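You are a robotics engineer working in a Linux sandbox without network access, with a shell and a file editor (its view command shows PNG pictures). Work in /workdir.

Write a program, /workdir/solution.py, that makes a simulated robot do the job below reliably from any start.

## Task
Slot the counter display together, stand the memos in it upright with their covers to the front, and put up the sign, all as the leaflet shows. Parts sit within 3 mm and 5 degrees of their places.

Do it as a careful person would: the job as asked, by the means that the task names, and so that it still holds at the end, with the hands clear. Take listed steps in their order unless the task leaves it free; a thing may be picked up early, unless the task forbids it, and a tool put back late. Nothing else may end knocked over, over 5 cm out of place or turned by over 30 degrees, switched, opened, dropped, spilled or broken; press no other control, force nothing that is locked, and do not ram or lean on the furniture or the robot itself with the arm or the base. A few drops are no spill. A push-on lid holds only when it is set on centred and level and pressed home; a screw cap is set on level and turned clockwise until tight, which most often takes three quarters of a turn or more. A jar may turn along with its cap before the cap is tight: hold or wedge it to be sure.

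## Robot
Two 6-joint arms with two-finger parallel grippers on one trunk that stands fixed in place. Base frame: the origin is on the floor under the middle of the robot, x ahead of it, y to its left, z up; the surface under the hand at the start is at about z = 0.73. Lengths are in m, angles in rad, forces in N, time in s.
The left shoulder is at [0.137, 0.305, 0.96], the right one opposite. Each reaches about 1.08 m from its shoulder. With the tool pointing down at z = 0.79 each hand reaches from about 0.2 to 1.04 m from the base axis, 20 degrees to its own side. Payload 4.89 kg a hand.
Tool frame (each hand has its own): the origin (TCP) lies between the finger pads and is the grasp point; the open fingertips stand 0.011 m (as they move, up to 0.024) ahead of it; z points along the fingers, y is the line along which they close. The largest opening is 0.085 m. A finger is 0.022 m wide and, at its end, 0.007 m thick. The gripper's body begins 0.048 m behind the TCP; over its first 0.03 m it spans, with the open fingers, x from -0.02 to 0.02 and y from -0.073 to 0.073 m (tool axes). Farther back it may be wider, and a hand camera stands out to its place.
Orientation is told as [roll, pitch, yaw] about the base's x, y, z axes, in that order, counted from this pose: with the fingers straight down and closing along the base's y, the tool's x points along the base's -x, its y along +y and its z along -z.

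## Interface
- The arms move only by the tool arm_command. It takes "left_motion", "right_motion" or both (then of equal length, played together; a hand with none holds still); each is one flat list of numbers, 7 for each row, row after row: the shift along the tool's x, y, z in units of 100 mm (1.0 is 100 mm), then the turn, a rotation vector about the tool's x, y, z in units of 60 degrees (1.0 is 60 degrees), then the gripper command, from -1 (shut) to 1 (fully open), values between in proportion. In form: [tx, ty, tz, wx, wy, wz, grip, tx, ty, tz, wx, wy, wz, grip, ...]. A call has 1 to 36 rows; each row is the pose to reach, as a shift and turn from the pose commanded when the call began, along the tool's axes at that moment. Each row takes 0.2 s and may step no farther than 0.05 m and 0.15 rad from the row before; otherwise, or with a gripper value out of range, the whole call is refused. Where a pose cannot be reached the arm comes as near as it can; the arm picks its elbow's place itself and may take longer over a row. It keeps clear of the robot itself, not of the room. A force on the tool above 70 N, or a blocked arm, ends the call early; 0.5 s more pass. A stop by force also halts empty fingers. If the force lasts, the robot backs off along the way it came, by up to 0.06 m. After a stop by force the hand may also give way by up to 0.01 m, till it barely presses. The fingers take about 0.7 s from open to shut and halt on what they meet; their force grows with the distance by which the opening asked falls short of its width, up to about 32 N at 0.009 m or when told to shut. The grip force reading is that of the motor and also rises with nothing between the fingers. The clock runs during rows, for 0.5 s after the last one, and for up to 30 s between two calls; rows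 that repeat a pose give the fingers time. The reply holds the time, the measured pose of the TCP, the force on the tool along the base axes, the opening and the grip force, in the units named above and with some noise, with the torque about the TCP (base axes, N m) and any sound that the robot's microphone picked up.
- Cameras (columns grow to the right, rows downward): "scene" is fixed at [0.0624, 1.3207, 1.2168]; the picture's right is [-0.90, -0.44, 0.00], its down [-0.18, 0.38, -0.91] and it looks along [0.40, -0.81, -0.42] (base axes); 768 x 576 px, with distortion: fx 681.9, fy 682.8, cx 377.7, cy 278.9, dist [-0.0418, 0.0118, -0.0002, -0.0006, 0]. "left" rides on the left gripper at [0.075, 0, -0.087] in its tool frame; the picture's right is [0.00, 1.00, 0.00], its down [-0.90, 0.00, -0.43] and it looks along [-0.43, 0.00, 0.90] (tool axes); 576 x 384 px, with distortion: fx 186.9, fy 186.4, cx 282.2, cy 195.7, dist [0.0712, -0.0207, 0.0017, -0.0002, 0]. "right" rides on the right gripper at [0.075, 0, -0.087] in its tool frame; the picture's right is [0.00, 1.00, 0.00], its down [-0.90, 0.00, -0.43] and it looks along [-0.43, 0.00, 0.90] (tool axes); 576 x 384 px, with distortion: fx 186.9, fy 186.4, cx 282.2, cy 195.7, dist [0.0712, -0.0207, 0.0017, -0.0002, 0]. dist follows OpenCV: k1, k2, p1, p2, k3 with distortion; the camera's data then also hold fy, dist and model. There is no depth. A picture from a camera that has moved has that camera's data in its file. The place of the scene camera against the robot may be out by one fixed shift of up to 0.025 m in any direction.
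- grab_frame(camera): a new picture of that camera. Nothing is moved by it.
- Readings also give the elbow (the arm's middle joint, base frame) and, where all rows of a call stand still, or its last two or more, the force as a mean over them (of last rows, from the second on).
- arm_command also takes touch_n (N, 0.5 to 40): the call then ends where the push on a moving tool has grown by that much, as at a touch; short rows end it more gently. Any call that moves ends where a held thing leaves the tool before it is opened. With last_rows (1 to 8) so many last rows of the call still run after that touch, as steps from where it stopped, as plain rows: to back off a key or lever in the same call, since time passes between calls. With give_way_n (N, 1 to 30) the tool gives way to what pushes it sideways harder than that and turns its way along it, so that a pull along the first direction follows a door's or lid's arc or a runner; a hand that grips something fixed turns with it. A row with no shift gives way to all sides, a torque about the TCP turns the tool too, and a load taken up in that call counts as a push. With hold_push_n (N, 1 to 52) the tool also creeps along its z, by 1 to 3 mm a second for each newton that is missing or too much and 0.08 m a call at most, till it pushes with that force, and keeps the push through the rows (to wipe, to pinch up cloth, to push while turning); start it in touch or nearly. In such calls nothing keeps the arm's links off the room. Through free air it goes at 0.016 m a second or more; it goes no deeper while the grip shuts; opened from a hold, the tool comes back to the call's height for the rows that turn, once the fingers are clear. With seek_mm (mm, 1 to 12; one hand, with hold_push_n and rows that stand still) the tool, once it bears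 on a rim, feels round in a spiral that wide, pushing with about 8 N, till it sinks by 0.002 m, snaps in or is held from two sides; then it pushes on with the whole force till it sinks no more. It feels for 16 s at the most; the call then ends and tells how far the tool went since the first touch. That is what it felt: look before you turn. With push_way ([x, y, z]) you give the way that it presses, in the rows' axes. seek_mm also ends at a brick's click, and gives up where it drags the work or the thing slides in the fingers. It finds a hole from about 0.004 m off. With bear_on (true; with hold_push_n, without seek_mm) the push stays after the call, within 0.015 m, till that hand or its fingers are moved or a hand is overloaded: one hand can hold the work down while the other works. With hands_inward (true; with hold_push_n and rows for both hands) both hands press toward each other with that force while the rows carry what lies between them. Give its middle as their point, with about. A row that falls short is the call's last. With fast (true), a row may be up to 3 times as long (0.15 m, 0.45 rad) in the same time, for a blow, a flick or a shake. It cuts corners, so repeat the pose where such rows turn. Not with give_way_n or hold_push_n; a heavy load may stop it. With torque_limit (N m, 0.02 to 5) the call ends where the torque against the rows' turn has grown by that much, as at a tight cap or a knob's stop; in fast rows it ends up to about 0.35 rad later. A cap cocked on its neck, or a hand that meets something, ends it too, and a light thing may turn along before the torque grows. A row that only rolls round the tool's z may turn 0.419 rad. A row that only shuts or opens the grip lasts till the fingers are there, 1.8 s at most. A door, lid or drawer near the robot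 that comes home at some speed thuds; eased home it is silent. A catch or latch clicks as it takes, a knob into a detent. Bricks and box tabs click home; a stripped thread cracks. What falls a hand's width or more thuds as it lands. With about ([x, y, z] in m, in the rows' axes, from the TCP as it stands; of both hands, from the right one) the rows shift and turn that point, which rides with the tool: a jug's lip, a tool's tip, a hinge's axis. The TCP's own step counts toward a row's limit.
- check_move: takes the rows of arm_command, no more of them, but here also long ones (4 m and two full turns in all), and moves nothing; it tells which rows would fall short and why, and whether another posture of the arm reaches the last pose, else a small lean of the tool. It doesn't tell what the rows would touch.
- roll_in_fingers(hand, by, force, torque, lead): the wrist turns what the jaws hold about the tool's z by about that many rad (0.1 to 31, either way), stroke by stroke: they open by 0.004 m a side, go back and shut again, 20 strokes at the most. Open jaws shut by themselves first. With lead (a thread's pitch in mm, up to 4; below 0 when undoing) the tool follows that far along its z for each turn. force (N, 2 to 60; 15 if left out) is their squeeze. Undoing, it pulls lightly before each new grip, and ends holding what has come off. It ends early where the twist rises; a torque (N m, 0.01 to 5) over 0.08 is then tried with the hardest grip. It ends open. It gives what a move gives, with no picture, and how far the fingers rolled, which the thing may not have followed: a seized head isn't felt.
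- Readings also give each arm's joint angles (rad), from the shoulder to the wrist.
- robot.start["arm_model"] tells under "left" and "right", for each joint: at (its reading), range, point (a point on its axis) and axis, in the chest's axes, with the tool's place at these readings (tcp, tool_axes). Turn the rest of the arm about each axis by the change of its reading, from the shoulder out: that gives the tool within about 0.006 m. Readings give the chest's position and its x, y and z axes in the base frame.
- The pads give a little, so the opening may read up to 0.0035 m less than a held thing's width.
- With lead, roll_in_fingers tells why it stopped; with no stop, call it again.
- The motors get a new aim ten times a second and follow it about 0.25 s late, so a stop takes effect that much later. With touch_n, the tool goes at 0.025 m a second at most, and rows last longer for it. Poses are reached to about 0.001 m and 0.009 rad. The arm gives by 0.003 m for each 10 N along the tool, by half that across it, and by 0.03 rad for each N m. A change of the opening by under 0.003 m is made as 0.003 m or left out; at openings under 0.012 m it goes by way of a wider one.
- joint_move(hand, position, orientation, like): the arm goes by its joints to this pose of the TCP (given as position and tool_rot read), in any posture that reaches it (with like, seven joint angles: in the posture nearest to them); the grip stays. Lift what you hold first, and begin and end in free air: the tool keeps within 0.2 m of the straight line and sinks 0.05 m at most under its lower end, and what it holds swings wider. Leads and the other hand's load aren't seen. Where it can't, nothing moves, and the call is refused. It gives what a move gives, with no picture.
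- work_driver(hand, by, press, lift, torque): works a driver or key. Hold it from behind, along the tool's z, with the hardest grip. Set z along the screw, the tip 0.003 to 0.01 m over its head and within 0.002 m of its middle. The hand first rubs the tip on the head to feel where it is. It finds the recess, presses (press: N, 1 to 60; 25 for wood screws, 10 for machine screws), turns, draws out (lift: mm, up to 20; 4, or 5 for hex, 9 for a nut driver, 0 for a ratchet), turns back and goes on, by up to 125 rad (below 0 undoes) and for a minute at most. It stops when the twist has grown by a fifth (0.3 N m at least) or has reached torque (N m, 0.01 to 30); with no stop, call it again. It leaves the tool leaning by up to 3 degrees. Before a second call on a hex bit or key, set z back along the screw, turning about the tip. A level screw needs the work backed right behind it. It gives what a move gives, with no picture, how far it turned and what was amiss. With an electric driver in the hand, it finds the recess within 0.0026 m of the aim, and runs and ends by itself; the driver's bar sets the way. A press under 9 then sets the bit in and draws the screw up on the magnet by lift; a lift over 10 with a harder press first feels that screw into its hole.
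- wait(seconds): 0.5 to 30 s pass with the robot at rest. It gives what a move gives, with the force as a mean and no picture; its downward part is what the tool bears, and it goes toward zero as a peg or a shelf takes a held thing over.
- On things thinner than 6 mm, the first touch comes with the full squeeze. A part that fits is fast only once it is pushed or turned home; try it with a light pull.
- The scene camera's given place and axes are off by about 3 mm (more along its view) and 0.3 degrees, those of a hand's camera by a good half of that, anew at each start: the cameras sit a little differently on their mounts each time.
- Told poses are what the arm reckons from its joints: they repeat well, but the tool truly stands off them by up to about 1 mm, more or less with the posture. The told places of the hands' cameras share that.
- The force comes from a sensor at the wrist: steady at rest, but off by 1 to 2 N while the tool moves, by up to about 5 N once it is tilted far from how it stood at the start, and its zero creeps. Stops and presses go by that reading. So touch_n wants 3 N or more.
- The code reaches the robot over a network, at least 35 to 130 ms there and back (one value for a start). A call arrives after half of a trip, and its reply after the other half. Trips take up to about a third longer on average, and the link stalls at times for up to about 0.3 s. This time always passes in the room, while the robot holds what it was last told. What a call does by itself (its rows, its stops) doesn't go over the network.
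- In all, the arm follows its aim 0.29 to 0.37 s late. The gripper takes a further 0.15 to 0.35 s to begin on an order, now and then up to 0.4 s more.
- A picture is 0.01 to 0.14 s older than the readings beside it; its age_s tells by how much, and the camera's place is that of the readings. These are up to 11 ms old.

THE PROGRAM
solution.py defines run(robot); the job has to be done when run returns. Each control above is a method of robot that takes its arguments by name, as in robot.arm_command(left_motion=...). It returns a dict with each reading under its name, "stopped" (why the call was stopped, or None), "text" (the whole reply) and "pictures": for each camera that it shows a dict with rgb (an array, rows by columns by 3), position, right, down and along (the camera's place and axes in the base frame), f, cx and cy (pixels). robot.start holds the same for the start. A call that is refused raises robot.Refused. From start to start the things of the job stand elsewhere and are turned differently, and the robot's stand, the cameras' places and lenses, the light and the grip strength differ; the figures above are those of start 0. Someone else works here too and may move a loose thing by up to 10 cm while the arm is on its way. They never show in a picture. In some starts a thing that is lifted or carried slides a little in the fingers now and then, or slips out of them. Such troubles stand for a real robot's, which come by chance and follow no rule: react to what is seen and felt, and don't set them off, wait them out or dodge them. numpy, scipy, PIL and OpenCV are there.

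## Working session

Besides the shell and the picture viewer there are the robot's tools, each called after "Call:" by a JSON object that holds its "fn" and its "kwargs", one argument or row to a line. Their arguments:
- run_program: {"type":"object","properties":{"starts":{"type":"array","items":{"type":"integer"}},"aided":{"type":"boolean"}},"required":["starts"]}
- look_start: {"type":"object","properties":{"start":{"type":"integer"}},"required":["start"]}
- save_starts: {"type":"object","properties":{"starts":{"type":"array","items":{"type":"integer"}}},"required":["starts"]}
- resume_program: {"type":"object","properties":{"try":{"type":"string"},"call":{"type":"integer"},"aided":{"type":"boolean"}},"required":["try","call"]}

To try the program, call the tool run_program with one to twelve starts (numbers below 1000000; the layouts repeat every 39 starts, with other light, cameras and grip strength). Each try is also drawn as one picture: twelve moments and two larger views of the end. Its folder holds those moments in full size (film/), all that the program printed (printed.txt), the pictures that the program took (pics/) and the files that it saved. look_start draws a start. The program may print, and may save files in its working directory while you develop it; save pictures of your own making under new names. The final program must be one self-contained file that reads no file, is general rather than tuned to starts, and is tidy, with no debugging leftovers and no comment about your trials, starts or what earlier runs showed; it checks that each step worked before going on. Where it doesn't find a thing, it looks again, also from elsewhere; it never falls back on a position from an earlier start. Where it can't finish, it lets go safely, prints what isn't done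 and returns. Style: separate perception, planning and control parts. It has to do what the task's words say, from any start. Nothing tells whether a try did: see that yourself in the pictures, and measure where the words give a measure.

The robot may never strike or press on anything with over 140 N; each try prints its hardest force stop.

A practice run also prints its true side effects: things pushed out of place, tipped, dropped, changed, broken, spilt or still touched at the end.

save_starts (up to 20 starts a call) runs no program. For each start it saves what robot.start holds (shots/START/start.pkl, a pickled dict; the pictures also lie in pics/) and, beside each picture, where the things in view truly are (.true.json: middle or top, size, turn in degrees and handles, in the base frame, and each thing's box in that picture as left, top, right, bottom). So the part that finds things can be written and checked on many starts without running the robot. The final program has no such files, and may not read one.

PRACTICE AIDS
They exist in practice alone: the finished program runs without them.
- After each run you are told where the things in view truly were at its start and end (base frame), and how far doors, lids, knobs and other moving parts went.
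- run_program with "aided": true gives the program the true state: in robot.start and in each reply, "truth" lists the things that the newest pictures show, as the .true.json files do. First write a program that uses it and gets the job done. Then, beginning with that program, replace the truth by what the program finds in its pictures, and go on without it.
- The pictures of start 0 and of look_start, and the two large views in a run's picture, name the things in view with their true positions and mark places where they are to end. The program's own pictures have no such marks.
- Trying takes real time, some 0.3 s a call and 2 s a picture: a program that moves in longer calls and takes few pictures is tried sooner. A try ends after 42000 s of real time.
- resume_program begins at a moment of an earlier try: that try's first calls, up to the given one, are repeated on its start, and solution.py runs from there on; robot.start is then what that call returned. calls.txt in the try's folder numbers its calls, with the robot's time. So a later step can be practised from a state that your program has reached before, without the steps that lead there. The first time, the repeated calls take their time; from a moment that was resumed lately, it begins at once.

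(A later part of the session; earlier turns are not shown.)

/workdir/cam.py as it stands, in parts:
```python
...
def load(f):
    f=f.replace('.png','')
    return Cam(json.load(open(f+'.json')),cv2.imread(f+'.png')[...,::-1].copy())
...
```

```bash
cd /workdir && cat src/h_job.py harness.py
```

```text
class Lookout:
    """Moves the arms about the room, and keeps the scene up to date with their cameras."""

    SCANS = ((("right", 0.42, -0.28, 5), ("right", 0.62, -0.14, 15), ("right", 0.42, 0.06, 5),
              ("left", 0.36, 0.58, 5), ("left", 0.54, 0.60, 0), ("left", 0.64, 0.20, 20), ("left", 0.45, 0.28, 0)),
             (("left", 0.56, 0.42, 10), ("left", 0.42, 0.72, 0), ("left", 0.70, 0.26, 10), ("left", 0.32, 0.40, 15),
              ("right", 0.56, 0.04, 10), ("right", 0.62, -0.32, 0)))
    HIGH = 1.16

    def __init__(self, robot):
        self.rig, self.scene = Rig(robot), Scene()
        self.planner = Planner(self.scene, self.rig.hands)

    def move(self, hand, goal):
        route = self.planner.route(hand, goal)
        if route is None:
            raise Trouble("there is no free way for the arm")
        hand.resting = False
        if self.rig.swing(hand, route):
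            raise Trouble("the arm was stopped on its way")

    def park(self, hand):
        if not hand.resting:
            self.move(hand, self.planner.rest(hand))
            hand.resting = True

    def travel(self, hand, goal):
        """Take a hand to a pose, with the other one out of the way unless it holds something."""
        if not self.rig.other(hand).load:
            self.park(self.rig.other(hand))
        self.move(hand, goal)

    def look_from(self, target, toward, distance=0.3):
        found = self.planner.viewpoint(target, toward, distance)
        if found is None:
            return []
        self.travel(*found)
        return [self.rig.look(found[0])]

    def look_round(self, root, height=0.06):
        """Close views of a stand from its front and from its back."""
        return [view for toward in ((0.15, -0.6, 1), (-0.15, 0.6, 1))
                for view in self.look_from(carry(root.pose, (0, 0, height)), root.pose[:3, :3] @ toward)]

    def scan(self):
        """Find the stands from high above. Returns the views."""
        rig, hands = self.rig, {hand.side: hand for hand in self.rig.hands}
        views = [rig.view(hand, rig.robot.start["pictures"][hand.side]) for hand in rig.hands]
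        for hand in rig.hands:
            rig.go(hand, shifted(hand.aim, (self.HIGH - hand.aim[2, 3]) * UP))
        for hand in rig.hands[::-1]:
            rig.swing(hand, [hand.arm.joints(self.planner.rest(hand))])
        for scan in self.SCANS:
            for side, x, y, tilt in scan:
                self.travel(hands[side], pointing((x, y, self.HIGH), tilt=tilt * DEG))
                views.append(rig.look(hands[side]))
            if self.scene.discover(views):
                return views
        raise Trouble("not found: " + ", ".join(s.name for s in Scene.STANDS if s not in self.scene.stands))

    def survey(self):
        """Find everything, and take a close look at the parts."""
        scene, far, close = self.scene, self.scan(), []
        scene.fit_all(far)
        for shape in (SHORT_RACK, LONG_RACK, UPRIGHT_RACK, BASE, RAIL_RACK):
            root = scene.stands[shape]
            views = self.look_round(root)
            if not scene.track(views, root, spread(15, 5, 0, 0, 0, 2)):
                self.relocate(root)
                far, views = [], self.look_round(root)
            close += views
        scene.read_memos(close)
        scene.read_name_rail(close)
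        scene.fit_all(far + close)
        for hand in self.rig.hands:
            hand.mount.calibrate()
        note('mounts', *[mm(h.mount.local) for h in self.rig.hands], *scene.fitter.match(close, scene.bodies))
        for b in scene.stands.values(): note(b.shape.name, mm(b.local), *scene.fitter.match(close, [b]))
        scene.align_camera(self.rig.look())

    def relocate(self, root):
        """Find a stand that is no longer where it was, looking from one place after another."""
        views = [self.rig.look()]
        for k, toward in enumerate(((-0.3, 0.4, 1), (-0.3, -0.4, 1), (0.1, 0, 1), (-0.8, 0, 1))):
            views += self.look_from(root.pose[:3, 3] + 0.05 * UP, toward, 0.42)
            if k and self.scene.find_again(views, root):
                self.scene.track(views, root)
                return
        raise Trouble(f"the {root.shape.name} is not to be found")

    def confirm(self, views, root):
        """Bring a stand up to date. If it has been moved, find it and have the step planned anew."""
        if not self.scene.track(views, root):
            self.relocate(root)
            raise Trouble(f"the {root.shape.name} was not where it had been")

    def watch(self):
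        """A picture from the scene camera. If it shows that a stand has been moved, find that."""
        view = self.rig.look()
        for root in self.scene.out_of_place(view):
            before = root.pose
            self.relocate(root)
            raise Trouble(f"the {root.shape.name} was not where it had been")
        return view


class Job(Lookout):
    """Works through the leaflet's steps: look, plan, move, check."""

    TRIES = 6
    HELD_PLAY = spread(1, 0.15, 1, 0.2, 0.7, 0.2)
    IN_PLANE = np.array([1, 0, 1, 0, 1, 0])
    NUDGES = ((0, 0), (0, 1), (0, -1), (-1, 0), (0, 0), (1, 0), (-1, 1), (-1, -1), (0, 0), (1, 1), (1, -1), (0, 2),
              (0, 0), (0, -2), (-2, 0), (2, 0))

    def __init__(self, robot):
        super().__init__(robot)
        self.steps = leaflet_steps()

    def holder(self):
        return next((hand for hand in self.rig.hands if hand.load), None)

    def close_on(self, pick, goal):
        """Bring the open fingers from near by over a part, and shut them on it."""
        rig, hand, part = self.rig, pick.hand, pick.part
        if rig.go(hand, goal, 0.01, touch_n=5):
            raise Trouble("the fingers met something")
        rig.settle(hand, goal, lambda tool: norm(twist(inv(goal) @ tool) / spread(3, 0.6, 3, 0.6, 1, 0.6)))
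        rig.grip(hand, 0)
        note('gripped', hand.opening * 1000, hand.force, mm(inv(goal) @ hand.pose))
        if hand.opening < THINNEST:
            raise Trouble("the fingers shut on nothing")
        held = inv(pick.grasp) @ untwist(twist(pick.grasp @ inv(hand.pose) @ part.pose) * self.IN_PLANE)
        part.hand_to(hand.frame, self.HELD_PLAY)
        part.local = part.seat = held
        hand.load = part

    def approach(self, pick):
        """Bring a hand over the part that it is to take, and look. Returns the last view."""
        hand, part = pick.hand, pick.part
        root = part.lineage()[-1]
        hand.asked = HANDLING[part.shape].approach * MM
        self.travel(hand, self.planner.highest(hand, part.pose @ pick.grasp, 0.09))
        self.confirm([self.rig.look(hand)], root)
        if self.rig.go(hand, shifted(part.pose @ pick.grasp, Planner.LIFT * UP), 0.02, touch_n=5):
            raise Trouble("the hand met something")
        view = self.rig.look(hand)
        self.confirm([view], root)
        return view

    def take(self, pick, step, attempt):
        """Take a part out of its rack, or out of the display where it sits badly."""
        rig, scene, hand, part = self.rig, self.scene, pick.hand, pick.part
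        before = self.approach(pick)
        stand, seat, play = part.parent, part.seat, part.play
        others = [b for b in scene.group(stand) if b is not part]
        shown = scene.fitter.match([before], others)
        lean = twist(inv(seat) @ part.local)
        note('lean', lean / ([MM] * 3 + [DEG] * 3))
        goal = stand.pose @ seat @ untwist(lean * self.IN_PLANE) @ pick.grasp
        self.close_on(pick, goal)
        if part.shape is SIGN:
            # Leaning outward, the post wedges in its hole and lifts the light rack.
            rig.go(hand, part.pose @ pose((0, 0, 0.01), (0, (-1.5 - attempt % 2) * DEG - lean[4], 0))
                   @ pose((0, 0, -0.01)) @ inv(part.local))
        rig.go(hand, shifted(hand.aim, (step.entry + 0.006 if stand.shape is BASE else Planner.LIFT) * UP), 0.008)
        still = scene.fitter.match([rig.look(hand)], others)
        note('lifted', hand.force, *shown, *still)
        if still.share < 0.4 * shown.share and stand.shape is not BASE:
            rig.go(hand, goal, 0.005, touch_n=6)
            self.let_go(hand, stand, seat, play)
            raise Trouble(f"the {stand.shape.name} came along")

    def let_go(self, hand, stand, seat, play):
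        """Leave the held part in a seat of a stand, and draw the hand up."""
        part, hand.load = hand.load, None
        part.parent, part.local, part.seat, part.play = stand, seat, seat, play
        self.rig.grip(hand, HANDLING[part.shape].release * MM)
        self.rig.go(hand, self.planner.highest(hand, hand.aim, 0.04), 0.012)

    def find_load(self, views, hand):
        """Find how the part now sits in the fingers, where it may have slid."""
        part = hand.load
        self.scene.locate(views, part, spread(8, 0, 14, 0, 6, 0), pose(inv(part.local)[:3, 3]))
        part.seat = part.local

    def hand_over(self, giver, step):
        """Pass the part to the other hand, which can bring it to its seat."""
        meeting = self.planner.meeting(giver.pick(), step)
        if meeting is None:
            raise Trouble("neither hand can bring the part to its seat")
        rig, (held_out, pick), part = self.rig, meeting, giver.load
        note('handover', mm(held_out), mm(pick.grasp))
        self.travel(giver, held_out)
        pick.hand.asked = HANDLING[part.shape].approach * MM
        self.travel(pick.hand, backed(part.pose @ pick.grasp, 0.05)[0])
        views = [rig.look(pick.hand), rig.look()]
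        part.play = spread(1, 1, 1, 0.3, 0.7, 0.3)
        self.find_load(views, giver)
        rig.go(pick.hand, backed(part.pose @ pick.grasp, 0.035)[0])
        self.close_on(pick, part.pose @ pick.grasp)
        giver.load = None
        rig.grip(giver, HANDLING[part.shape].approach * MM)
        rig.go(giver, backed(giver.aim, 0.05)[0], 0.015)

    def aim(self, hand, step):
        """Bring the part to just over its seat, looking at both on the way. Returns its setting."""
        rig, scene, part, base = self.rig, self.scene, hand.load, self.scene.stands[BASE]
        for near in (False, True):
            setting = self.planner.setting(hand.pick(), step)
            if setting is None:
                raise Trouble("the part cannot be brought to its seat as it is held")
            home = base.pose @ setting.seat @ inv(part.local)
            if near:
                rig.go(hand, shifted(home, (step.entry + 0.006) * UP), 0.015, touch_n=5)
            else:
                top = max(b.boxes.corners()[:, 2].max() for b in scene.group(base))
                self.travel(hand, self.planner.highest(hand, home, top + 0.025 - (base.pose @ step.seat)[2, 3]))
            views = [rig.look(hand), self.watch()]
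            self.confirm(views, base)
            self.find_load(views, hand)
            doubts = scene.fit(views, scene.group(base) + [part])
            note('held', mm(inv(part.seat) @ part.local), doubts[part] / ([MM] * 3 + [DEG] * 3))
        return self.planner.setting(hand.pick(), step) or setting

    def insert(self, hand, step, setting, attempt):
        """Lower the part into its seat, feeling for the way in. Returns whether it went home."""
        rig, part, fit = self.rig, hand.load, FITS[step.shape]
        seat = self.scene.stands[BASE].pose @ setting.seat
        slack, back = np.array(fit.slack) * MM, seat[:3, 0] * fit.lead * MM
        foot = part.shape.boxes.corners() * (1, 0, 0)

        def height():
            return (inv(seat) @ part.pose)[2, 3]

        for nudge in self.NUDGES[4 * (attempt % 4):][:4]:
            aimed = shifted(seat @ pose((*(2 * slack * nudge), 0)), -back / 3)

            def misfit(tool):
                return (abs(carry(inv(aimed) @ tool @ part.local, foot) - foot)[:, :2] / slack).max()

            rig.go(hand, shifted(hand.aim, max(0, step.entry + 0.004 - height()) * UP), 0.01)
            rig.settle(hand, shifted(aimed @ inv(part.local), (step.entry + 0.004) * UP), misfit)
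            met = rig.lower(hand, 0.012, 6)
            note('entered', nudge, met, mm(inv(seat) @ part.pose), hand.force)
            if met and height() > step.entry - 0.005:
                continue
            for _ in range(2 if fit.lead else 1):
                met = rig.lower(hand, height() - (setting.early or -0.006), fit.push, back)
                note('lowered', met, mm(inv(seat) @ part.pose), hand.force)
                if height() < setting.early + 0.003:
                    return True
                rig.go(hand, shifted(hand.aim, 0.004 * UP))
        rig.go(hand, shifted(hand.aim, max(0, step.entry + 0.008 - height()) * UP), 0.01)
        return False

    def press(self, hand, step, grasp):
        """Push a part home with the shut fingertips. Returns how far over its seat its top then is."""
        rig, part = self.rig, step.part
        seated = part.parent.pose @ part.seat
        tips, body = gripper_boxes(0), part.shape.boxes.at(seated)
        obstacles = self.planner.obstacles(hand, [part])
        for roll in (30, -30, 0):
            tool = seated @ grasp @ pose((0, 0, -HANDLING[part.shape].overlaps[0] * MM), (0, 0, roll * DEG))
            tool = shifted(tool, -tips.at(tool).gap(body) * UP)
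            way = raised(tool, 0, 0.018)
            if self.planner.strain(hand, way) < np.inf and self.planner.is_clear(hand, way, tips, obstacles, 0.001):
                break
        else:
            return 0.0
        rig.follow(hand, line(hand.aim, shifted(tool, max(0.018, hand.aim[2, 3] - tool[2, 3]) * UP), 0.01), 0)
        rig.grip(hand, 0)
        met = rig.lower(hand, hand.aim[2, 3] - tool[2, 3] + 0.007, 12)
        proud = hand.pose[2, 3] - tool[2, 3]
        note('pressed', roll, met, proud * 1000, hand.force)
        rig.go(hand, self.planner.highest(hand, tool, 0.02), 0.015)
        return proud

    def sits_well(self, views, part):
        """Whether the pictures show a part of the display in its seat."""
        share = self.scene.locate(views, part, FITS[part.shape].search)
        off = twist(inv(part.seat) @ part.local @ pose(part.shape.boxes.corners().mean(0))) - np.r_[part.shape.boxes.corners().mean(0), 0, 0, 0]
        note('sits', part.shape.name, share, off / ([MM] * 3 + [DEG] * 3))
        return norm(off[:3]) < 0.003 and norm(off[3:]) < 3 * DEG

    def set_in(self, hand, step, attempt):
        """Put the held part in its seat, and make sure that it sits there."""
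        base, part = self.scene.stands[BASE], hand.load
        setting = self.aim(hand, step)
        if not self.insert(hand, step, setting, attempt):
            raise Trouble("the part does not go in")
        grasp = hand.pick().grasp
        self.let_go(hand, base, setting.seat, FITS[part.shape].play)
        proud = self.press(hand, step, grasp) if FITS[part.shape].pressed else 0
        views = [self.rig.look(hand), self.rig.look()]
        self.scene.track(views, base)
        if not self.sits_well(views, part) or proud > 0.003:
            raise Trouble("the part does not sit in its place")

    def shift_base(self):
        """Slide the base a little where that brings its seats within easy reach."""
        base, rig = self.scene.stands[BASE], self.rig
        move = self.planner.base_move([step for step in self.steps if not step.done])
        if move is None:
            return
        (pick, goal), hand = move, move[0].hand
        note('shift', hand.side, mm(pick.grasp), mm(inv(base.pose) @ goal))
        self.approach(pick)
        self.close_on(pick, base.pose @ pick.grasp)
        rig.go(hand, shifted(hand.aim, 0.005 * UP))
        rig.go(hand, shifted(goal @ inv(base.local), 0.005 * UP), 0.008)
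        rig.go(hand, goal @ inv(base.local), 0.002)
        self.let_go(hand, None, standing(*base.pose[:2, 3], TABLE_Z, heading(base.pose)), None)
        self.confirm([rig.look(hand), rig.look()], base)

    def carry_out(self, step, attempt):
        """Go on with a step from wherever it stands."""
        if self.holder() is None:
            kind = step.shape, step.colour
            parts = [step.part] if step.part else [b for b in self.scene.unused() if (b.shape, b.colour) == kind]
            pick = self.planner.fetch(step, parts)
            if pick is None:
                raise Trouble("no hand can bring the part to its seat")
            note('==', step.name, pick.hand.side, mm(pick.grasp))
            step.part = pick.part
            self.take(pick, step, attempt)
        if self.planner.setting(self.holder().pick(), step) is None:
            self.hand_over(self.holder(), step)
        self.set_in(self.holder(), step, attempt)
        step.done = True

    def recover(self):
        """Get the hands free of whatever they have run into."""
        for hand in self.rig.hands:
            if hand.load and hand.opening < THINNEST:
                note('DROP', hand.load.shape.name, mm(hand.pose)); self.rig.look(); self.rig.look(hand); self.rig.robot.wait(seconds=1); self.rig.look()
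                raise SystemError('dropped')
            if not (hand.load or hand.resting):
                self.rig.grip(hand, max(hand.asked, 0.016))
                self.rig.go(hand, self.planner.highest(hand, hand.aim, 0.04), 0.012)

    def insist(self, name, action):
        """Try something until it works. Returns whether it did."""
        for attempt in range(self.TRIES):
            try:
                action(attempt)
                return True
            except Trouble as trouble:
                print(f"{name}: {trouble}")
                note('TROUBLE', name, trouble)
                self.recover()
        return False

    def do(self):
        self.survey()
        self.insist("base", lambda attempt: self.shift_base())
        for step in self.steps:
            if not self.insist(step.name, lambda attempt: self.carry_out(step, attempt)):
                break
        base = self.scene.stands[BASE]
        views = self.look_round(base, 0.1) + [self.rig.look()]
        self.scene.track(views, base)
        for step in self.steps:
            if step.done: self.sits_well(views, step.part)
        for hand in self.rig.hands:
            self.park(hand)
        left = [step.name for step in self.steps if not step.done]
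        print("Not done: " + ", ".join(left) if left else "The display is complete.")


def run(robot):
    Job(robot).do()


import pickle as _pickle, traceback as _tb, time as _time
_run = run
class _Logged:
    def __init__(s, robot):
        s._r = robot; s.log = []; s.Refused = robot.Refused; s.start = robot.start; s._add('start', {}, robot.start)
    def _add(s, name, kw, r):
        r = dict(r)
        if r.get('pictures'): r['pictures'] = {c: {k: v for k, v in p.items() if k != 'rgb'} for c, p in r['pictures'].items()}
        s.log.append((name, kw, r))
    def __getattr__(s, name):
        def call(**kw):
            r = getattr(s._r, name)(**kw); s._add(name, kw, r); return r
        return call
_NOTES = []
def note(*a):
    _NOTES.append(f'[{len(_ROBOT.log)-1}] ' + ' '.join(np.array2string(x, precision=2, suppress_small=True, max_line_width=200) if isinstance(x, np.ndarray) else f'{x:.2f}' if isinstance(x, float) else str(x) for x in a))
def run(robot):
    global _ROBOT
    _ROBOT = _Logged(robot); t = _time.time()
    try: _run(_ROBOT)
    except Exception: print(_tb.format_exc()[-700:])
    finally:
        note('real', _time.time() - t, 'cpu', _time.process_time())
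        _pickle.dump(_ROBOT.log, open('log.pkl', 'wb')); open('notes.txt', 'w').write('\n'.join(_NOTES) + '\n')
def mm(T): t = twist(T); return np.r_[t[:3] * 1000, t[3:] / DEG]
```

```bash
cd /workdir && cat nn.sh show.py dv.py; ls runs; ls runs/012_start132 runs/012_start132/pics | head -30; cat runs/012_start132/printed.txt
```

```text
#!/bin/sh
# nn.sh folder from to : compact notes between two call numbers
awk -v a=$2 -v b=$3 '{n=substr($1,2)+0} n>=a && n<=b' runs/$1/notes.txt | grep -v -E "\] (${4:-track|settle|place|memo|stands|lean|held|stopped})" | sed 's/stopped in row.*tool/touch/; s/  */ /g; s/\[ /[/g' | cut -c1-${5:-150}
"""show.py folder call... : tile the pictures taken at these calls (nearest at or after)"""
from dv import *
rp=Replay('runs/'+sys.argv[1]); ims=[]
for a in sys.argv[2:]:
    k=int(a.rstrip('sh')); k=next(i for i in sorted(rp.index) if i>=k and (a[-1]!='s' or 'scene' in rp.index[i]) and (a[-1]!='h' or 'scene' not in rp.index[i]))
    im=cv2.imread(rp.index[k]); cv2.putText(im,str(k),(5,20),0,.7,(0,0,255),2); ims.append(im)
tile(ims,'v/a.jpg',W=1540 if len(ims)>1 else 768)
"""offline helpers"""
import glob,json,os,pickle,sys
import numpy as np,cv2
for f in sorted(glob.glob('/workdir/src/[a-z]_*.py')): exec(compile(open(f).read(),f,'exec'))
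np.set_printoptions(precision=2,suppress=True,linewidth=170)
CAM_NOM=pose([0.075,0,-0.087],np.array([[0,1,0],[-0.9026,0,-0.4304],[-0.4304,0,0.9026]]).T)
def loadpic(f):
    f=f.replace('.png',''); d=json.load(open(f+'.json')); d['rgb']=cv2.imread(f+'.png')[...,::-1].copy(); return d
def mkview(f,mount,opening=0.085):
    v=View(loadpic(f),mount,Boxes())
    if 'scene' not in f: v.robot_boxes=gripper_boxes(opening,False).at(v.told@inv(CAM_NOM)).grown(0.001)
    return v
def draw(view,fitter,bodies,scale=3,crop=True,gain=1.0,pad=15):
    im=cv2.resize(np.clip(view.rgb[...,::-1]*float(gain),0,255).astype(np.uint8),None,fx=scale,fy=scale,interpolation=cv2.INTER_CUBIC); px=[]
    for t in fitter.traces([view],bodies):
        t.look(2); o,w=t.nearest(0.8); px.append(t.pixels)
        for p,ww in zip(t.pixels,w):
            q=(p+0.5)*scale-0.5
            cv2.circle(im,(int(q[0]*16),int(q[1]*16)),14,(0,255,0) if ww>0.4 else (255,0,255),-1,cv2.LINE_AA,4)
    if crop and px:
        px=np.concatenate(px); a=np.maximum(px.min(0)-pad,0).astype(int)*scale; b=(px.max(0)+pad).astype(int)*scale
        im=im[int(a[1]):int(b[1]),int(a[0]):int(b[0])]
    return im
def tile(ims,out,W=1800):
    rows=[];cur=[];w=0
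    for im in ims:
        if w+im.shape[1]>W and cur: rows.append(cur);cur=[];w=0
        cur.append(im[:,:W]);w+=im.shape[1]
    rows.append(cur); R=[]
    for r in rows:
        h=max(i.shape[0] for i in r); x=np.hstack([cv2.copyMakeBorder(i,0,h-i.shape[0],0,0,0) for i in r]); R.append(cv2.copyMakeBorder(x,0,0,0,W-x.shape[1],0))
    cv2.imwrite(out,np.vstack(R),[1,90])
def mm(T): t=twist(T); return np.r_[t[:3]*1000,t[3:]/DEG]
def filled(rack):
    L=[]
    for sh,T in RACK_SEATS[rack.shape]:
        b=Body(sh,T,rack); b.seat=T; L.append(b)
    return L

class Replay:
    """a robot that plays back a logged try"""
    class Refused(Exception): pass
    def __init__(s,folder):
        s.folder=folder; s.log=pickle.load(open(folder+'/log.pkl','rb')); s.k=0
        s.files=[f for f in sorted(glob.glob(folder+'/pics/*.png')) if '/000_' not in f]; s.index={}
        n=0
        for k,(name,kw,r) in enumerate(s.log):
            if name=='grab_frame': s.index[k]=s.files[n] if n<len(s.files) else None; n+=1
        s.start=s.fill(0)
    def fill(s,k):
        r=dict(s.log[k][2])
        if r.get('pictures'): r['pictures']={c:{**p,'rgb':cv2.imread(s.index[k] if k else f'{s.folder}/pics/000_{c}.png')[...,::-1].copy()} for c,p in r['pictures'].items()}
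        return r
    def __getattr__(s,name):
        def call(**kw):
            s.k+=1
            if s.k>=len(s.log): raise EOFError
            assert s.log[s.k][0]==name,(s.k,name,s.log[s.k][0])
            return s.fill(s.k)
        return call

def logged_views(folder,first=0,last=10**9):
    """all views of a logged try: list of (call, camera, View), and the rig"""
    rp=Replay(folder); rig=Rig(rp); out=[]; H={h.side:h for h in rig.hands}
    for k,(name,kw,r) in enumerate(rp.log):
        if k>last: break
        if 'left_position' in r:
            for h in rig.hands: h.read(r)
        if r.get('pictures') and k>=first:
            for c,p in rp.fill(k)['pictures'].items(): out.append((k,c,rig.view(H.get(c),p)))
    return out,rig
def onplane(v,px,z):
    K=np.array([[v.focal[0],0,v.centre[0]],[0,v.focal[1],v.centre[1]],[0,0,1]])
    d=v.pose[:3,:3]@np.r_[cv2.undistortPoints(np.array([[px]],float),K,v.dist)[0,0],1]; return v.pose[:3,3]+d*(z-v.pose[2,3])/d[2]
def truth_world(i):
    """approximate poses (x,y,yaw) of base and racks from the truth of shots/i (short rack: 3 of its memos only)"""
    from tr import things
    T=things(i%39); W={}
    def of(n): return [t for t in T if t['name']==n]
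    def st(c,yaw): return standing(c[0],c[1],.73,yaw*DEG)
    b=of('display base')[0]; W[BASE]=st(b['centre'],b['yaw'])
    u=of('slotted upright'); W[UPRIGHT_RACK]=st(np.mean([t['centre'] for t in u],0),u[0]['yaw']+90)
    n=of('name rail')[0]; W[RAIL_RACK]=st(np.mean([t['centre'] for t in [n]+of('slotted rail')],0),n['yaw'])
    m=of('pocket memo'); g=[[m[0]]]
    for it in range(3):
        for t in m:
            for o in g[0]:
                d=carry(inv(st(o['centre'],o['yaw'])),t['centre'])
                if t not in g[0] and abs(d[0])<.004 and abs(o['yaw']-t['yaw'])<2: g[0].append(t)
    g.append([t for t in m if t not in g[0]]); g.sort(key=len)
    for sh,L in zip((SHORT_RACK,LONG_RACK),g):
        F=st(L[0]['centre'],L[0]['yaw']); y=carry(inv(F),[t['centre'] for t in L])[:,1]
        W[sh]=F@pose((0,(y.min()+y.max())/2 if sh is LONG_RACK else y.min()+.063,0))
    return W

def note(*a): print(*a)
003_start10
004_start10
005_start10
006_start10
007_start10
007_start13
008_start1
008_start12
008_start2
008_start23
008_start25
008_start31
008_start6
008_start8
009_start10
010_start10
011_start27
012_start118
012_start124
012_start127
012_start132
runs/012_start132:
calls.txt
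film
film.png
log.pkl
notes.txt
pics
printed.txt
solution.py

runs/012_start132/pics:
000_left.json
000_left.png
000_right.json
000_right.png
000_scene.json
000_scene.png
008_right.json
008_right.png
010_right.json
010_right.png
012_right.json
012_right.png
016_left.json
016_left.png
018_left.json
018_left.png
021_left.json
021_left.png
023_left.json
upright 2: the part does not sit in its place
upright 3: the upright has left the fingers
n_path>.Trouble: the upright has left the fingers

During handling of the above exception, another exception occurred:

Traceback (most recent call last):
  File "solution.py", line 1840, in run
    try: _run(_ROBOT)
         ~~~~^^^^^^^^
  File "solution.py", line 1818, in run
    Job(robot).do()
    ~~~~~~~~~~~~~^^
  File "solution.py", line 1804, in do
    if not self.insist(step.name, lambda attempt: self.carry_out(step, attempt)):
           ~~~~~~~~~~~^^^^^^^^^^^^^^^^^^^^^^^^^^^^^^^^^^^^^^^^^^^^^^^^^^^^^^^^^^
  File "solution.py", line 1797, in insist
    self.recover()
    ~~~~~~~~~~~~^^
  File "solution.py", line 1783, in recover
    raise SystemError('dropped')
SystemError: dropped
```

```bash
cd /workdir && grep -v -E '\] (place|memo|stands|track|settle)' runs/012_start132/notes.txt | cut -c1-200
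```

```text
[42] lost long memo rack 0.41 2061
[42] lost short memo rack 0.35 1360
[42] lettering 0.28004315 0.054492988
[42] mounts [ 0.12  1.09  3.34 -0.07  0.02  0.03] [ 1.13  2.93 -1.22  0.03  0.25 -0.06] 0.58 20090
[42] rail rack [1058.64  245.19  730.      0.     -0.    -30.75] 0.52 340
[42] long memo rack [ 691.4  -142.88  730.     -0.     -0.   -136.91] 0.60 446
[42] short memo rack [ 613.03 -258.74  730.      0.     -0.   -165.97] 0.55 227
[42] upright rack [759.88 127.9  730.     0.     0.   -69.11] 0.57 612
[42] base [874.42  29.25 730.     0.    -0.    38.79] 0.62 4425
[42] leaflet [ 957.45 -176.51  730.     -0.     -0.   -135.93] 0.41 380
[43] scene camera [-20.3    1.9    2.42  -0.15   0.25  -0.08] 0.63 3405
[43] base move 43.09 20.07 [-28.53  10.59  17.  ]
[43] shift left [  0.    25.8   72.66   0.   180.     0.  ] [-28.53  10.59   0.    -0.     0.    17.  ]
[50] gripped 36.70 [-0.2 -0.2 -0.2] [-0.04 -0.05  0.26 -0.11 -0.11 -0.15]
[57] == upright 1 left [ 19.     0.   101.85 180.    -0.     0.  ]
[61] lean [-0.99  0.58  0.01  1.63 -0.03  0.28]
[64] gripped 4.10 [ 0.3 -0.5  0. ] [ 0.02 -0.11  0.16 -0.23 -0.14 -0.13]
[66] lifted [ 0.4 -0.6 -0.8] 0.59 677 0.60 708
[69] locate upright 0.73 [ 0.73 -0.04  0.36  0.26 -0.36 -0.05] 0.67 [ 0.99 -0.04  0.34  0.26 -0.48 -0.06] [78, 143]
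[69] held [ 0.05  0.   -0.08  0.03 -0.07 -0.01] [0.53 0.14 0.35 0.09 0.21 0.15]
[72] locate upright 0.77 [-0.05  0.14  0.11 -0.16  0.03  0.1 ] 0.71 [-0.05  0.14  0.11 -0.16  0.03  0.1 ] [79, 126]
[72] held [-0.06  0.01 -0.02  0.02  0.04 -0.04] [0.54 0.14 0.38 0.09 0.22 0.15]
[75] entered (0, 0) False [-0.78  0.07 60.8  -0.08 -0.04 -0.19] [ 0.3 -0.6  2.1]
[76] stopped stopped in row 22 (left hand): the force on the tool changed by as much as was asked; the commanded pose now lies on the row's line, as far along as the tool got [ 1.5 -0.7  0.8]
[76] lowered True [ 0.12  0.22  0.64 -0.08  0.07 -0.19] [ 1.5 -0.7  0.8]
[81] stopped stopped in row 13 (left hand): the force on the tool changed by as much as was asked; the commanded pose now lies on the row's line, as far along as the tool got [ 0.1 -0.4  1. ]
[81] pressed 30 True -0.07 [ 0.1 -0.4  1. ]
[84] locate upright 0.65 [-0.01  0.18  0.01  0.1  -0.03 -0.05] 0.59 [-0.01  0.18  0.01  0.1  -0.03 -0.05] [112, 88]
[84] sits upright 0.65 [-0.25  0.52  0.02  0.03 -0.16 -0.22]
[84] == upright 2 left [ 27.     0.   101.85 180.    -0.     0.  ]
[88] lean [-0.9  -0.02  0.01  1.63 -0.03  0.06]
[92] gripped 4.10 [ 0.3 -0.4 -0.3] [-0.41 -0.52  0.17 -0.57  0.09  0.32]
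[94] lifted [ 0.8 -0.2 -1. ] 0.62 531 0.33 622
[97] locate upright 0.69 [ 0.29  0.04  0.02  0.07 -0.1  -0.1 ] 0.63 [ 0.29  0.04  0.02  0.07 -0.1  -0.1 ] [55, 122]
[97] held [ 0.3   0.02  0.17  0.13 -0.08 -0.07] [0.52 0.14 0.31 0.14 0.21 0.15]
[100] locate upright 0.74 [-0.77 -0.05  0.05 -0.03  0.38 -0.03] 0.68 [-0.77 -0.05  0.05 -0.03  0.38 -0.03] [55, 120]
[100] held [-0.21 -0.01 -0.05 -0.05  0.11  0.01] [0.51 0.14 0.32 0.14 0.21 0.15]
[106] entered (0, 0) False [-1.37 -0.01 61.37 -0.28 -0.   -0.13] [ 0.  -0.1  2.6]
[107] stopped stopped in row 20 (left hand): the force on the tool changed by as much as was asked; the commanded pose now lies on the row's line, as far along as the tool got [ 0.6 -0.6  1.4]
[107] lowered True [-0.42 -0.02  5.88 -0.28  0.23 -0.19] [ 0.6 -0.6  1.4]
[109] stopped stopped in row 7 (left hand): the force on the tool changed by as much as was asked; the commanded pose now lies on the row's line, as far along as the tool got [ 0.5 -0.3 -0.9]
[109] lowered True [ 0.65  0.41  4.58 -0.11  0.46 -0.13] [ 0.5 -0.3 -0.9]
[114] entered (0, 1) False [-0.8   0.63 61.72  0.12  0.11 -0.13] [ 0.1 -0.3  3.2]
[115] stopped stopped in row 21 (left hand): the force on the tool changed by as much as was asked; the commanded pose now lies on the row's line, as far along as the tool got [-0.3  0.4 -0.4]
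[115] lowered True [ 2.12  0.94  2.87  0.12 -0.   -0.18] [-0.3  0.4 -0.4]
[120] stopped stopped in row 12 (left hand): the force on the tool changed by as much as was asked; the commanded pose now lies on the row's line, as far along as the tool got [-1.6  1.2  4.3]
[120] pressed 30 True 3.85 [-1.6  1.2  4.3]
[123] locate upright 0.54 [0.09 0.01 0.25 0.06 0.19 0.13] 0.48 [0.09 0.01 0.25 0.06 0.19 0.13] [103, 107]
[123] sits upright 0.54 [ 1.23  0.13  0.96 -0.13  0.61  0.35]
[123] TROUBLE upright 2 the part does not sit in its place
[125] == upright 2 left [ 19.     0.   101.85 180.    -0.     0.  ]
[129] lean [ 0.09  0.01 -0.06 -0.03  0.06 -0.  ]
[132] gripped 4.10 [ 0.5  0.  -0.2] [ 0.04 -0.22  0.26  0.11 -0.06  0.09]
[134] lifted [ 0.7  0.  -0.6] 0.68 523 0.62 568
[137] locate upright 0.58 [-3.3   0.01  1.72  0.3   1.42 -0.17] 0.62 [-5.89 -0.09  4.98  0.22  5.23 -0.17] [82, 148]
[137] held [ 0.17  0.    0.28  0.04 -0.54 -0.04] [0.48 0.14 0.33 0.09 0.19 0.15]
[140] locate upright 0.71 [ 0.15 -0.1   0.58 -0.05  0.2  -0.07] 0.65 [ 0.15 -0.1   0.58 -0.05  0.2  -0.07] [89, 146]
[140] held [-0.18 -0.01 -0.   -0.06  0.1  -0.01] [0.47 0.14 0.31 0.09 0.19 0.14]
[144] entered (0, 0) False [-0.15 -0.03 61.15  0.17  0.01  0.16] [ 0.6 -0.1  3.4]
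[145] stopped stopped in row 22 (left hand): the force on the tool changed by as much as was asked; the commanded pose now lies on the row's line, as far along as the tool got [ 1.4 -0.2  1.5]
[145] lowered True [-0.18 -0.19  0.59 -0.23  0.12  0.01] [ 1.4 -0.2  1.5]
[150] pressed 30 False -0.57 [-1.7  1.1 11. ]
[153] locate upright 0.62 [-0.15 -0.06 -0.2   0.02  0.01  0.22] 0.56 [-0.15 -0.06 -0.2   0.02  0.01  0.22] [95, 106]
[153] sits upright 0.62 [-0.87 -0.46 -0.77  0.27 -0.12  0.54]
[153] == upright 3 left [  18.71    0.    101.86 -179.89    0.      6.28]
[157] lean [-1.23  0.47  0.01  0.13 -0.04  0.09]
[161] gripped 4.10 [0.8 0.  0.3] [ 0.12  0.09 -0.33 -0.12  0.18 -0.13]
[162] TROUBLE upright 3 the upright has left the fingers
[162] DROP upright [ 785.8   117.7   873.9  -145.6   102.14    4.91]
[166] real 385.42 cpu 40.62
```

```bash
cd /workdir && python3 -c "
import pickle
L=pickle.load(open('runs/012_start132/log.pkl','rb'))
for k in range(155,167):
    n,kw,r=L[k]
    print(k,n,{a:(len(b)//7 if isinstance(b,list) else b) for a,b in kw.items()}, r.get('clock'), r.get('left_position'), r.get('left_grip_width'), r.get('left_force'), r.get('stopped'))
print(L[162][2]['text'])
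print(L[161][2]['text'])
"; python3 show.py 012_start132 157h 164h 163s 166s
```

```text
155 grab_frame {'camera': 'left'} None None None None None
156 arm_command {'left_motion': 3, 'touch_n': 5} 300.7 [0.7867, 0.1178, 0.8738] 0.0199 [0.8, 0.0, 0.3] None
157 grab_frame {'camera': 'left'} None None None None None
158 arm_command {'left_motion': 4, 'touch_n': 5} 303.0 [0.787, 0.1175, 0.838] 0.0199 [0.3, 0.0, 0.3] None
159 arm_command {'left_motion': 1} 303.9 [0.787, 0.1175, 0.8382] 0.0199 [0.3, -0.2, 0.3] None
160 arm_command {'left_motion': 1} 304.8 [0.7859, 0.1175, 0.8383] 0.0199 [0.8, -0.2, 0.3] None
161 arm_command {'left_motion': 4} 306.9 [0.786, 0.1175, 0.8382] 0.0041 [0.8, 0.0, 0.3] None
162 arm_command {'left_motion': 5} 308.6 [0.7858, 0.1177, 0.8739] 0.0 [0.6, -0.3, -0.3] stopped in row 5 (left hand): the held thing left the tool; the commanded pose is now the measured one
163 grab_frame {'camera': 'scene'} None None None None None
164 grab_frame {'camera': 'left'} None None None None None
165 wait {'seconds': 1} 310.3 [0.7858, 0.1177, 0.874] 0.0 [0.6, -0.4, -0.7] None
166 grab_frame {'camera': 'scene'} None None None None None
clock: 308.6
left_position: [0.7858, 0.1177, 0.8739]
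left_tool_rot: [0.002, -0.066, 1.918]
left_force: [0.6, -0.3, -0.3]
left_torque: [0.05, 0.08, 0.03]
left_grip_width: 0.0
left_finger_force: 32.3
left_joint angles: [0.241, 0.834, 0.0, 1.063, 1.861, 1.625, 2.159]
left_elbow: [0.3641, 0.3378, 1.245]
right_position: [0.3601, -0.56, 1.1594]
right_tool_rot: [0.004, 0.0, 0.0]
right_force: [-0.3, -0.5, -0.6]
right_torque: [0.08, -0.01, -0.01]
right_grip_width: 0.0852
right_finger_force: 0.1
right_joint angles: [-0.855, -0.449, 0.0, 1.869, 1.419, 1.569, -0.855]
right_elbow: [-0.0561, -0.2759, 1.343]
left joints allow a turn about the tool's z of: [5.061, -0.873]
chest position: [-0.0001, -0.0001, 0.9599]
chest axes: [[1.0, 0.0, 0.0], [0.0, 1.0, 0.0], [0.0, 0.0, 1.0]]
stopped in row 5 (left hand): the held thing left the tool; the commanded pose is now the measured one
clock: 306.9
left_position: [0.786, 0.1175, 0.8382]
left_tool_rot: [0.002, -0.066, 1.918]
left_force: [0.8, 0.0, 0.3]
left_mean force: [0.82, -0.23, 0.2]
left_torque: [0.0, 0.11, 0.03]
left_grip_width: 0.0041
left_finger_force: 36.3
left_joint angles: [0.241, 0.869, 0.0, 1.096, 1.929, 1.625, 2.159]
left_elbow: [0.3739, 0.3359, 1.234]
right_position: [0.3601, -0.56, 1.1594]
right_tool_rot: [0.004, 0.0, 0.0]
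right_force: [-0.4, -0.2, -0.5]
right_mean force: [-0.22, -0.33, -0.58]
right_torque: [0.04, -0.03, -0.01]
right_grip_width: 0.0852
right_finger_force: 0.0
right_joint angles: [-0.855, -0.449, 0.0, 1.869, 1.419, 1.569, -0.855]
right_elbow: [-0.0561, -0.2759, 1.343]
left joints allow a turn about the tool's z of: [5.061, -0.873]
chest position: [-0.0001, -0.0001, 0.9599]
chest axes: [[1.0, 0.0, 0.0], [0.0, 1.0, 0.0], [0.0, 0.0, 1.0]]
```

View /workdir/v/a.jpg

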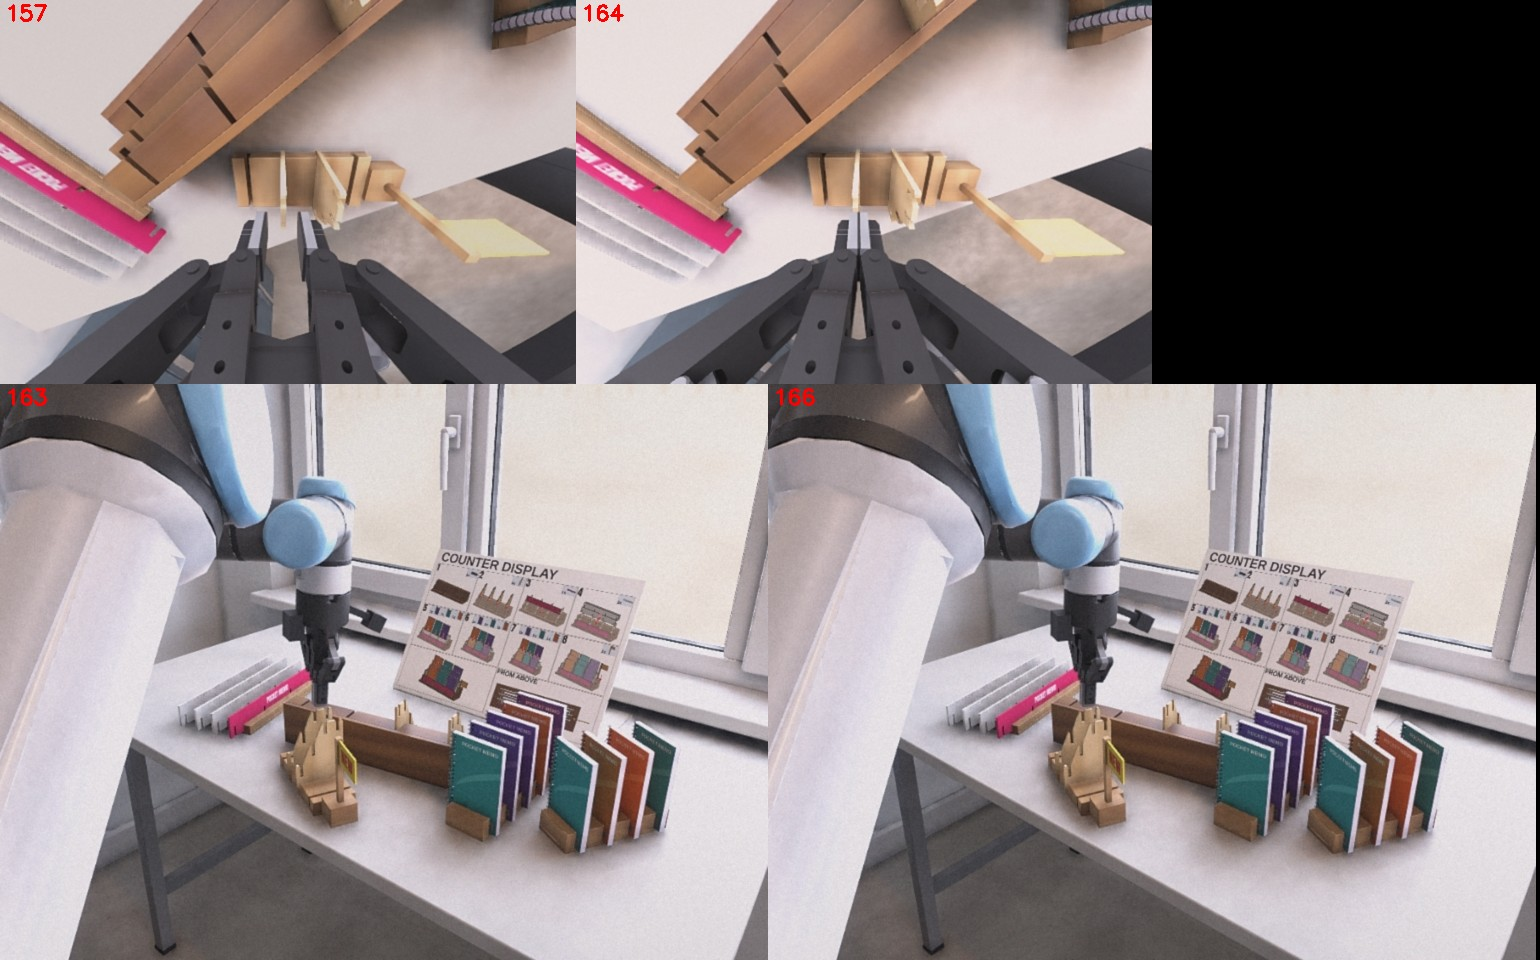

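```bash
cd /workdir && cat runs/012_start124/printed.txt | cut -c1-150; ./nn.sh 012_start124 40 420 'settle|place|memo|lean|held|stopped|track|stands' 170
```

```text
upright 1: the leaflet was not where it had been
upright 1: the long memo rack was not where it had been
upright 1: the leaflet was not where it had been
upright 2: the leaflet was not where it had been
upright 3: the leaflet was not where it had been
name rail: the part does not go in
name rail: the part cannot be brought to its seat as it is held
name rail: the part does not go in
name rail: the base is not to be found
name rail: the base is not to be found
name rail: the base is not to be found
Not done: name rail, rail 1, rail 2, rail 3, orange memo of row 1, teal memo of row 1, purple memo of row 1, orange memo of row 2, teal memo of row 2,
[40] lost short memo rack 0.40 1081
[40] lettering 0.22476019 nan
[40] mounts [0.01 -0.89 -1.05 -0.24 0.19 0.02] [1.16 1.99 -5.9 -0.13 -0.14 0.19] 0.67 18487
[40] rail rack [1029.19 180.13 730. -0. -0. -68.19] 0.64 472
[40] long memo rack [551.91 -151.35 730. -0. -0. -123.38] 0.64 364
[40] short memo rack [435.53 -281.47 730. -0. -0. 51.52] 0.69 229
[40] upright rack [731.35 73.28 730. 0. -0. -69.09] 0.63 568
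[40] base [826.97 -62.13 730. 0. -0. -134.22] 0.66 4910
[40] leaflet [821.21 -213.67 730. -0. -0. -139.58] 0.36 494
[41] scene camera [4.92 -5.91 16.73 0.33 0.15 0.09] 0.63 3538
[41] base move 18.30 18.30 [0. 0. 0.]
[41] == upright 1 left [20.95 -0. 102.33 174.65 -0. 43.55]
[49] gripped 4.00 [-0.6 0.2 1.2] [-0.25 0.14 -0.09 0.24 0.07 0.1 ]
[51] lifted [-0.5 0.2 0.6] 0.74 530 0.72 589
[59] TROUBLE upright 1 the leaflet was not where it had been
[67] TROUBLE upright 1 the long memo rack was not where it had been
[75] TROUBLE upright 1 the leaflet was not where it had been
[78] locate upright 0.31 [1.38 -0.02 -1.32 0.16 -0.43 -0.06] 0.56 [7.75 -0.05 -2.38 0.24 -5.22 0.1 ] [17, 165]
[81] locate upright 0.64 [-0.11 0.03 0.07 0.03 0.01 0.1 ] 0.58 [-0.11 0.03 0.07 0.03 0.01 0.1 ] [16, 166]
[87] entered (0, 0) False [0.29 0.42 61.58 0.01 0.02 -0.12] [-1. 0.1 2.7]
[88] lowered True [2.15 0.5 1.56 0.12 -0.27 -0.08] [-1. -0.1 0.4]
[93] pressed 30 False -0.47 [0.7 0.4 8.7]
[96] locate upright 0.36 [-0.84 -0.1 0.15 -0.31 0.07 0.06] 0.36 [-0.74 0.06 7.36 -0.03 0.05 -0.03] [70, 171]
[96] sits upright 0.36 [-1.85 -0.43 0.86 -0.04 0.06 0.22]
[96] == upright 2 left [20.42 -0. 102.1 177.27 -0. 31.26]
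[103] gripped 4.00 [0.8 0.7 0.7] [-0.05 0.22 -0.97 -0.16 -0.02 -0.19]
[105] lifted [-0.6 -0.3 -0.2] 0.73 455 0.57 499
[113] TROUBLE upright 2 the leaflet was not where it had been
[116] locate upright 0.68 [-0.43 -0.11 0.76 0.16 0.15 -0.05] 0.62 [-0.44 -0.1 0.85 0.16 0.17 -0.06] [41, 162]
[119] locate upright 0.72 [0.2 -0.08 -0.81 0.13 -0.12 -0.03] 0.66 [0.21 -0.08 -0.84 0.13 -0.13 -0.02] [42, 159]
[124] entered (0, 0) False [-0.71 0.45 60.99 0.23 0.02 0.15] [-1.5 0. 2.5]
[125] lowered True [2.03 0.47 0.13 0.23 -0.44 0.21] [-1.7 0.1 -1.7]
[130] pressed 30 True 1.58 [-0.5 -0.4 1.8]
[133] locate upright 0.34 [-0.07 0.2 0.36 -0.1 -0.04 -0.23] 0.33 [0.04 0.14 3. 0.12 0. -0.28] [91, 162]
[133] sits upright 0.34 [-0.38 0.54 0.89 -0.13 -0.11 -0.46]
[133] == upright 3 right [27. 0. 101.85 0. 180. 0. ]
[141] gripped 4.00 [0.2 -0.3 0. ] [0.76 -0.2 0.25 0.11 -0.02 -0.29]
[143] lifted [0.3 -0.2 -0.9] 0.65 499 0.58 499
[151] lost leaflet 0.40 443
[151] TROUBLE upright 3 the leaflet was not where it had been
[154] locate upright 0.73 [-0.31 0.19 0.25 -0.26 0.44 -0.16] 0.67 [-0.31 0.19 0.25 -0.26 0.44 -0.16] [108, 167]
[157] locate upright 0.76 [0.45 -0.1 -0.28 0.06 -0.13 0.14] 0.70 [0.45 -0.1 -0.28 0.06 -0.13 0.14] [107, 162]
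[160] entered (0, 0) False [-0.58 0.1 60.65 0.02 -0.25 0.13] [0.1 -0.4 2.4]
[161] lowered True [0.04 0.19 -0.18 -0.04 -0.08 0.13] [0.9 -0.4 1.4]
[166] pressed 30 True -0.33 [-0.7 -0.9 1. ]
[169] locate upright 0.62 [-0.17 0.1 0.53 -0.04 -0. -0.06] 0.56 [-0.17 0.1 0.53 -0.04 -0. -0.06] [146, 157]
[169] sits upright 0.62 [-0.57 0.34 0.97 -0.24 -0.11 -0.12]
[169] == upright 4 right [19. 0. 101.85 0. 180. 0. ]
[176] gripped 4.00 [0.1 -0.3 0.3] [-0.16 -0.28 0.25 0.06 -0. -0.04]
[178] lifted [0.1 -0.1 -0.5] 0.72 315 0.68 314
[181] locate upright 0.68 [0.41 0.21 0.19 -0.29 0.39 -0.23] 0.62 [0.61 0.2 0.23 -0.29 0.14 -0.27] [91, 166]
[184] locate upright 0.73 [-0.33 -0.08 0.04 0.01 0.07 0.08] 0.67 [-0.33 -0.08 0.04 0.01 0.07 0.08] [91, 151]
[188] entered (0, 0) False [-0.87 -0.15 60.83 -0.02 0.07 0.21] [-0.4 -0.2 3.2]
[189] lowered True [0.2 0.02 0.06 -0.08 0.18 0.21] [-0.1 -0.7 0.7]
[194] pressed 30 True -0.07 [0.1 -0.3 1.4]
[197] locate upright 0.74 [-0.01 -0.09 -0.16 -0.03 0.03 -0. ] 0.68 [-0.01 -0.09 -0.16 -0.03 0.03 -0. ] [150, 154]
[197] sits upright 0.74 [0.04 -0.27 -0.92 0.02 0.14 0.06]
[197] == name rail left [-2.68 0. 47.37 177.27 -0. 31.26]
[206] gripped 4.00 [-1.3 -0.4 0.2] [-0.21 -0.43 0.31 -0.04 0.51 -0.19]
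[208] lifted [-0.9 -0.3 -0.3] 0.55 358 0.53 376
[211] locate name rail 0.79 [0.89 -0.38 0.3 0.25 -0.11 0.05] 0.72 [1.9 -0.3 0.22 0.24 -0.17 -0.01] [58, 175]
[214] locate name rail 0.79 [-0.58 -0.1 0.24 -0.05 1.55 -0.13] 0.72 [-1.52 -0.15 0.29 -0.02 1.66 -0.07] [59, 172]
[217] entered (0, 0) True [0.46 -0.15 34.69 -0.29 -0.09 -0.02] [-1.8 -2.5 -1.9]
[221] entered (0, 1) True [-0.49 0.71 34.57 -0.03 0.14 -0.02] [-3. -0.2 -1.4]
[227] entered (0, -1) True [0.18 -1.55 34.58 -0.03 -0.03 0.09] [-0.1 -2.1 -0.5]
[231] entered (-1, 0) True [-0.51 -0.6 34.59 -0.08 -0.21 -0.05] [-2.1 -2.9 1.6]
[232] TROUBLE name rail the part does not go in
[235] locate name rail 0.39 [-0.45 0.17 -0.96 -0.07 0.35 0.33] 0.53 [-2.01 0.24 5.66 -0.02 5.05 0.31] [68, 168]
[235] TROUBLE name rail the part cannot be brought to its seat as it is held
[235] handover [751.34 -94.64 1022.79 100.09 -119.93 25.16] [100.63 -0. 47.67 -179.01 0. 18.82]
[239] locate name rail 0.72 [0.21 -0.1 -0.56 0.01 0.37 -0.21] 0.66 [0.16 -0.09 -0.59 0.01 0.39 -0.22] [89, 214]
[243] gripped 4.00 [1.2 0.1 -0.4] [0.58 0.06 1.04 0.12 -0.04 0.02]
[249] locate name rail 0.79 [-0.21 0.17 -1.05 0.01 0.01 0.04] 0.73 [-0.21 0.17 -1.07 0.01 0.01 0.04] [41, 216]
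[252] locate name rail 0.25 [-0.27 -0.06 0.69 -0.16 -0.22 -0.13] 0.20 [0.33 -0.12 -14.39 -0.04 -3.52 -0.06] [41, 213]
[255] entered (0, 0) True [-1.12 -0.45 37.17 -0.22 0.53 0. ] [-1.3 -0.8 0.3]
[258] entered (1, 1) True [1.06 2.23 37.86 -0.1 0.31 -0.2 ] [-1. 0.6 0. ]
[264] entered (1, -1) True [0.47 -2.17 37.56 0.18 0.19 0.14] [-0.1 -0.6 -0.2]
[270] entered (0, 2) True [-0.67 3.39 38.57 -0.1 0.65 -0.08] [-2.4 1.4 0.4]
[271] TROUBLE name rail the part does not go in
[283] TROUBLE name rail the base is not to be found
[295] TROUBLE name rail the base is not to be found
[307] TROUBLE name rail the base is not to be found
[312] locate upright 0.38 [-0.51 -0.18 0.28 -0.17 0.42 0.01] 0.35 [-0.33 -0.19 7.16 0.09 0.16 0.04] [116, 178, 180]
[312] sits upright 0.38 [-2.15 -0.62 1.48 -0.07 0.53 0.22]
[312] locate upright 0.25 [0.23 -0.3 -0.24 0.71 0.13 0.22] 0.19 [0.23 -0.3 -0.24 0.71 0.13 0.22] [168, 162, 158]
[312] sits upright 0.25 [1.06 -1.71 -0.4 1.39 0.33 0.65]
[312] locate upright 0.69 [-0.27 0.19 0.71 0.14 0.02 0.02] 0.63 [-0.27 0.19 0.71 0.14 0.02 0.02] [154, 142, 158]
[312] sits upright 0.69 [-0.59 0.42 1.39 0.27 0.04 -0.28]
[312] locate upright 0.70 [0.04 -0.12 -0.09 -0.06 -0.02 0.04] 0.64 [0.04 -0.12 -0.09 -0.06 -0.02 0.04] [170, 157, 156]
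[312] sits upright 0.70 [0.41 -0.43 -0.55 -0.01 0.08 0.24]
[313] real 882.40 cpu 86.24
```

```bash
cd /workdir && python3 show.py 012_start124 50h 52h 76h 77s 94h 95s 131h 132s
```

```text
(no output)
```

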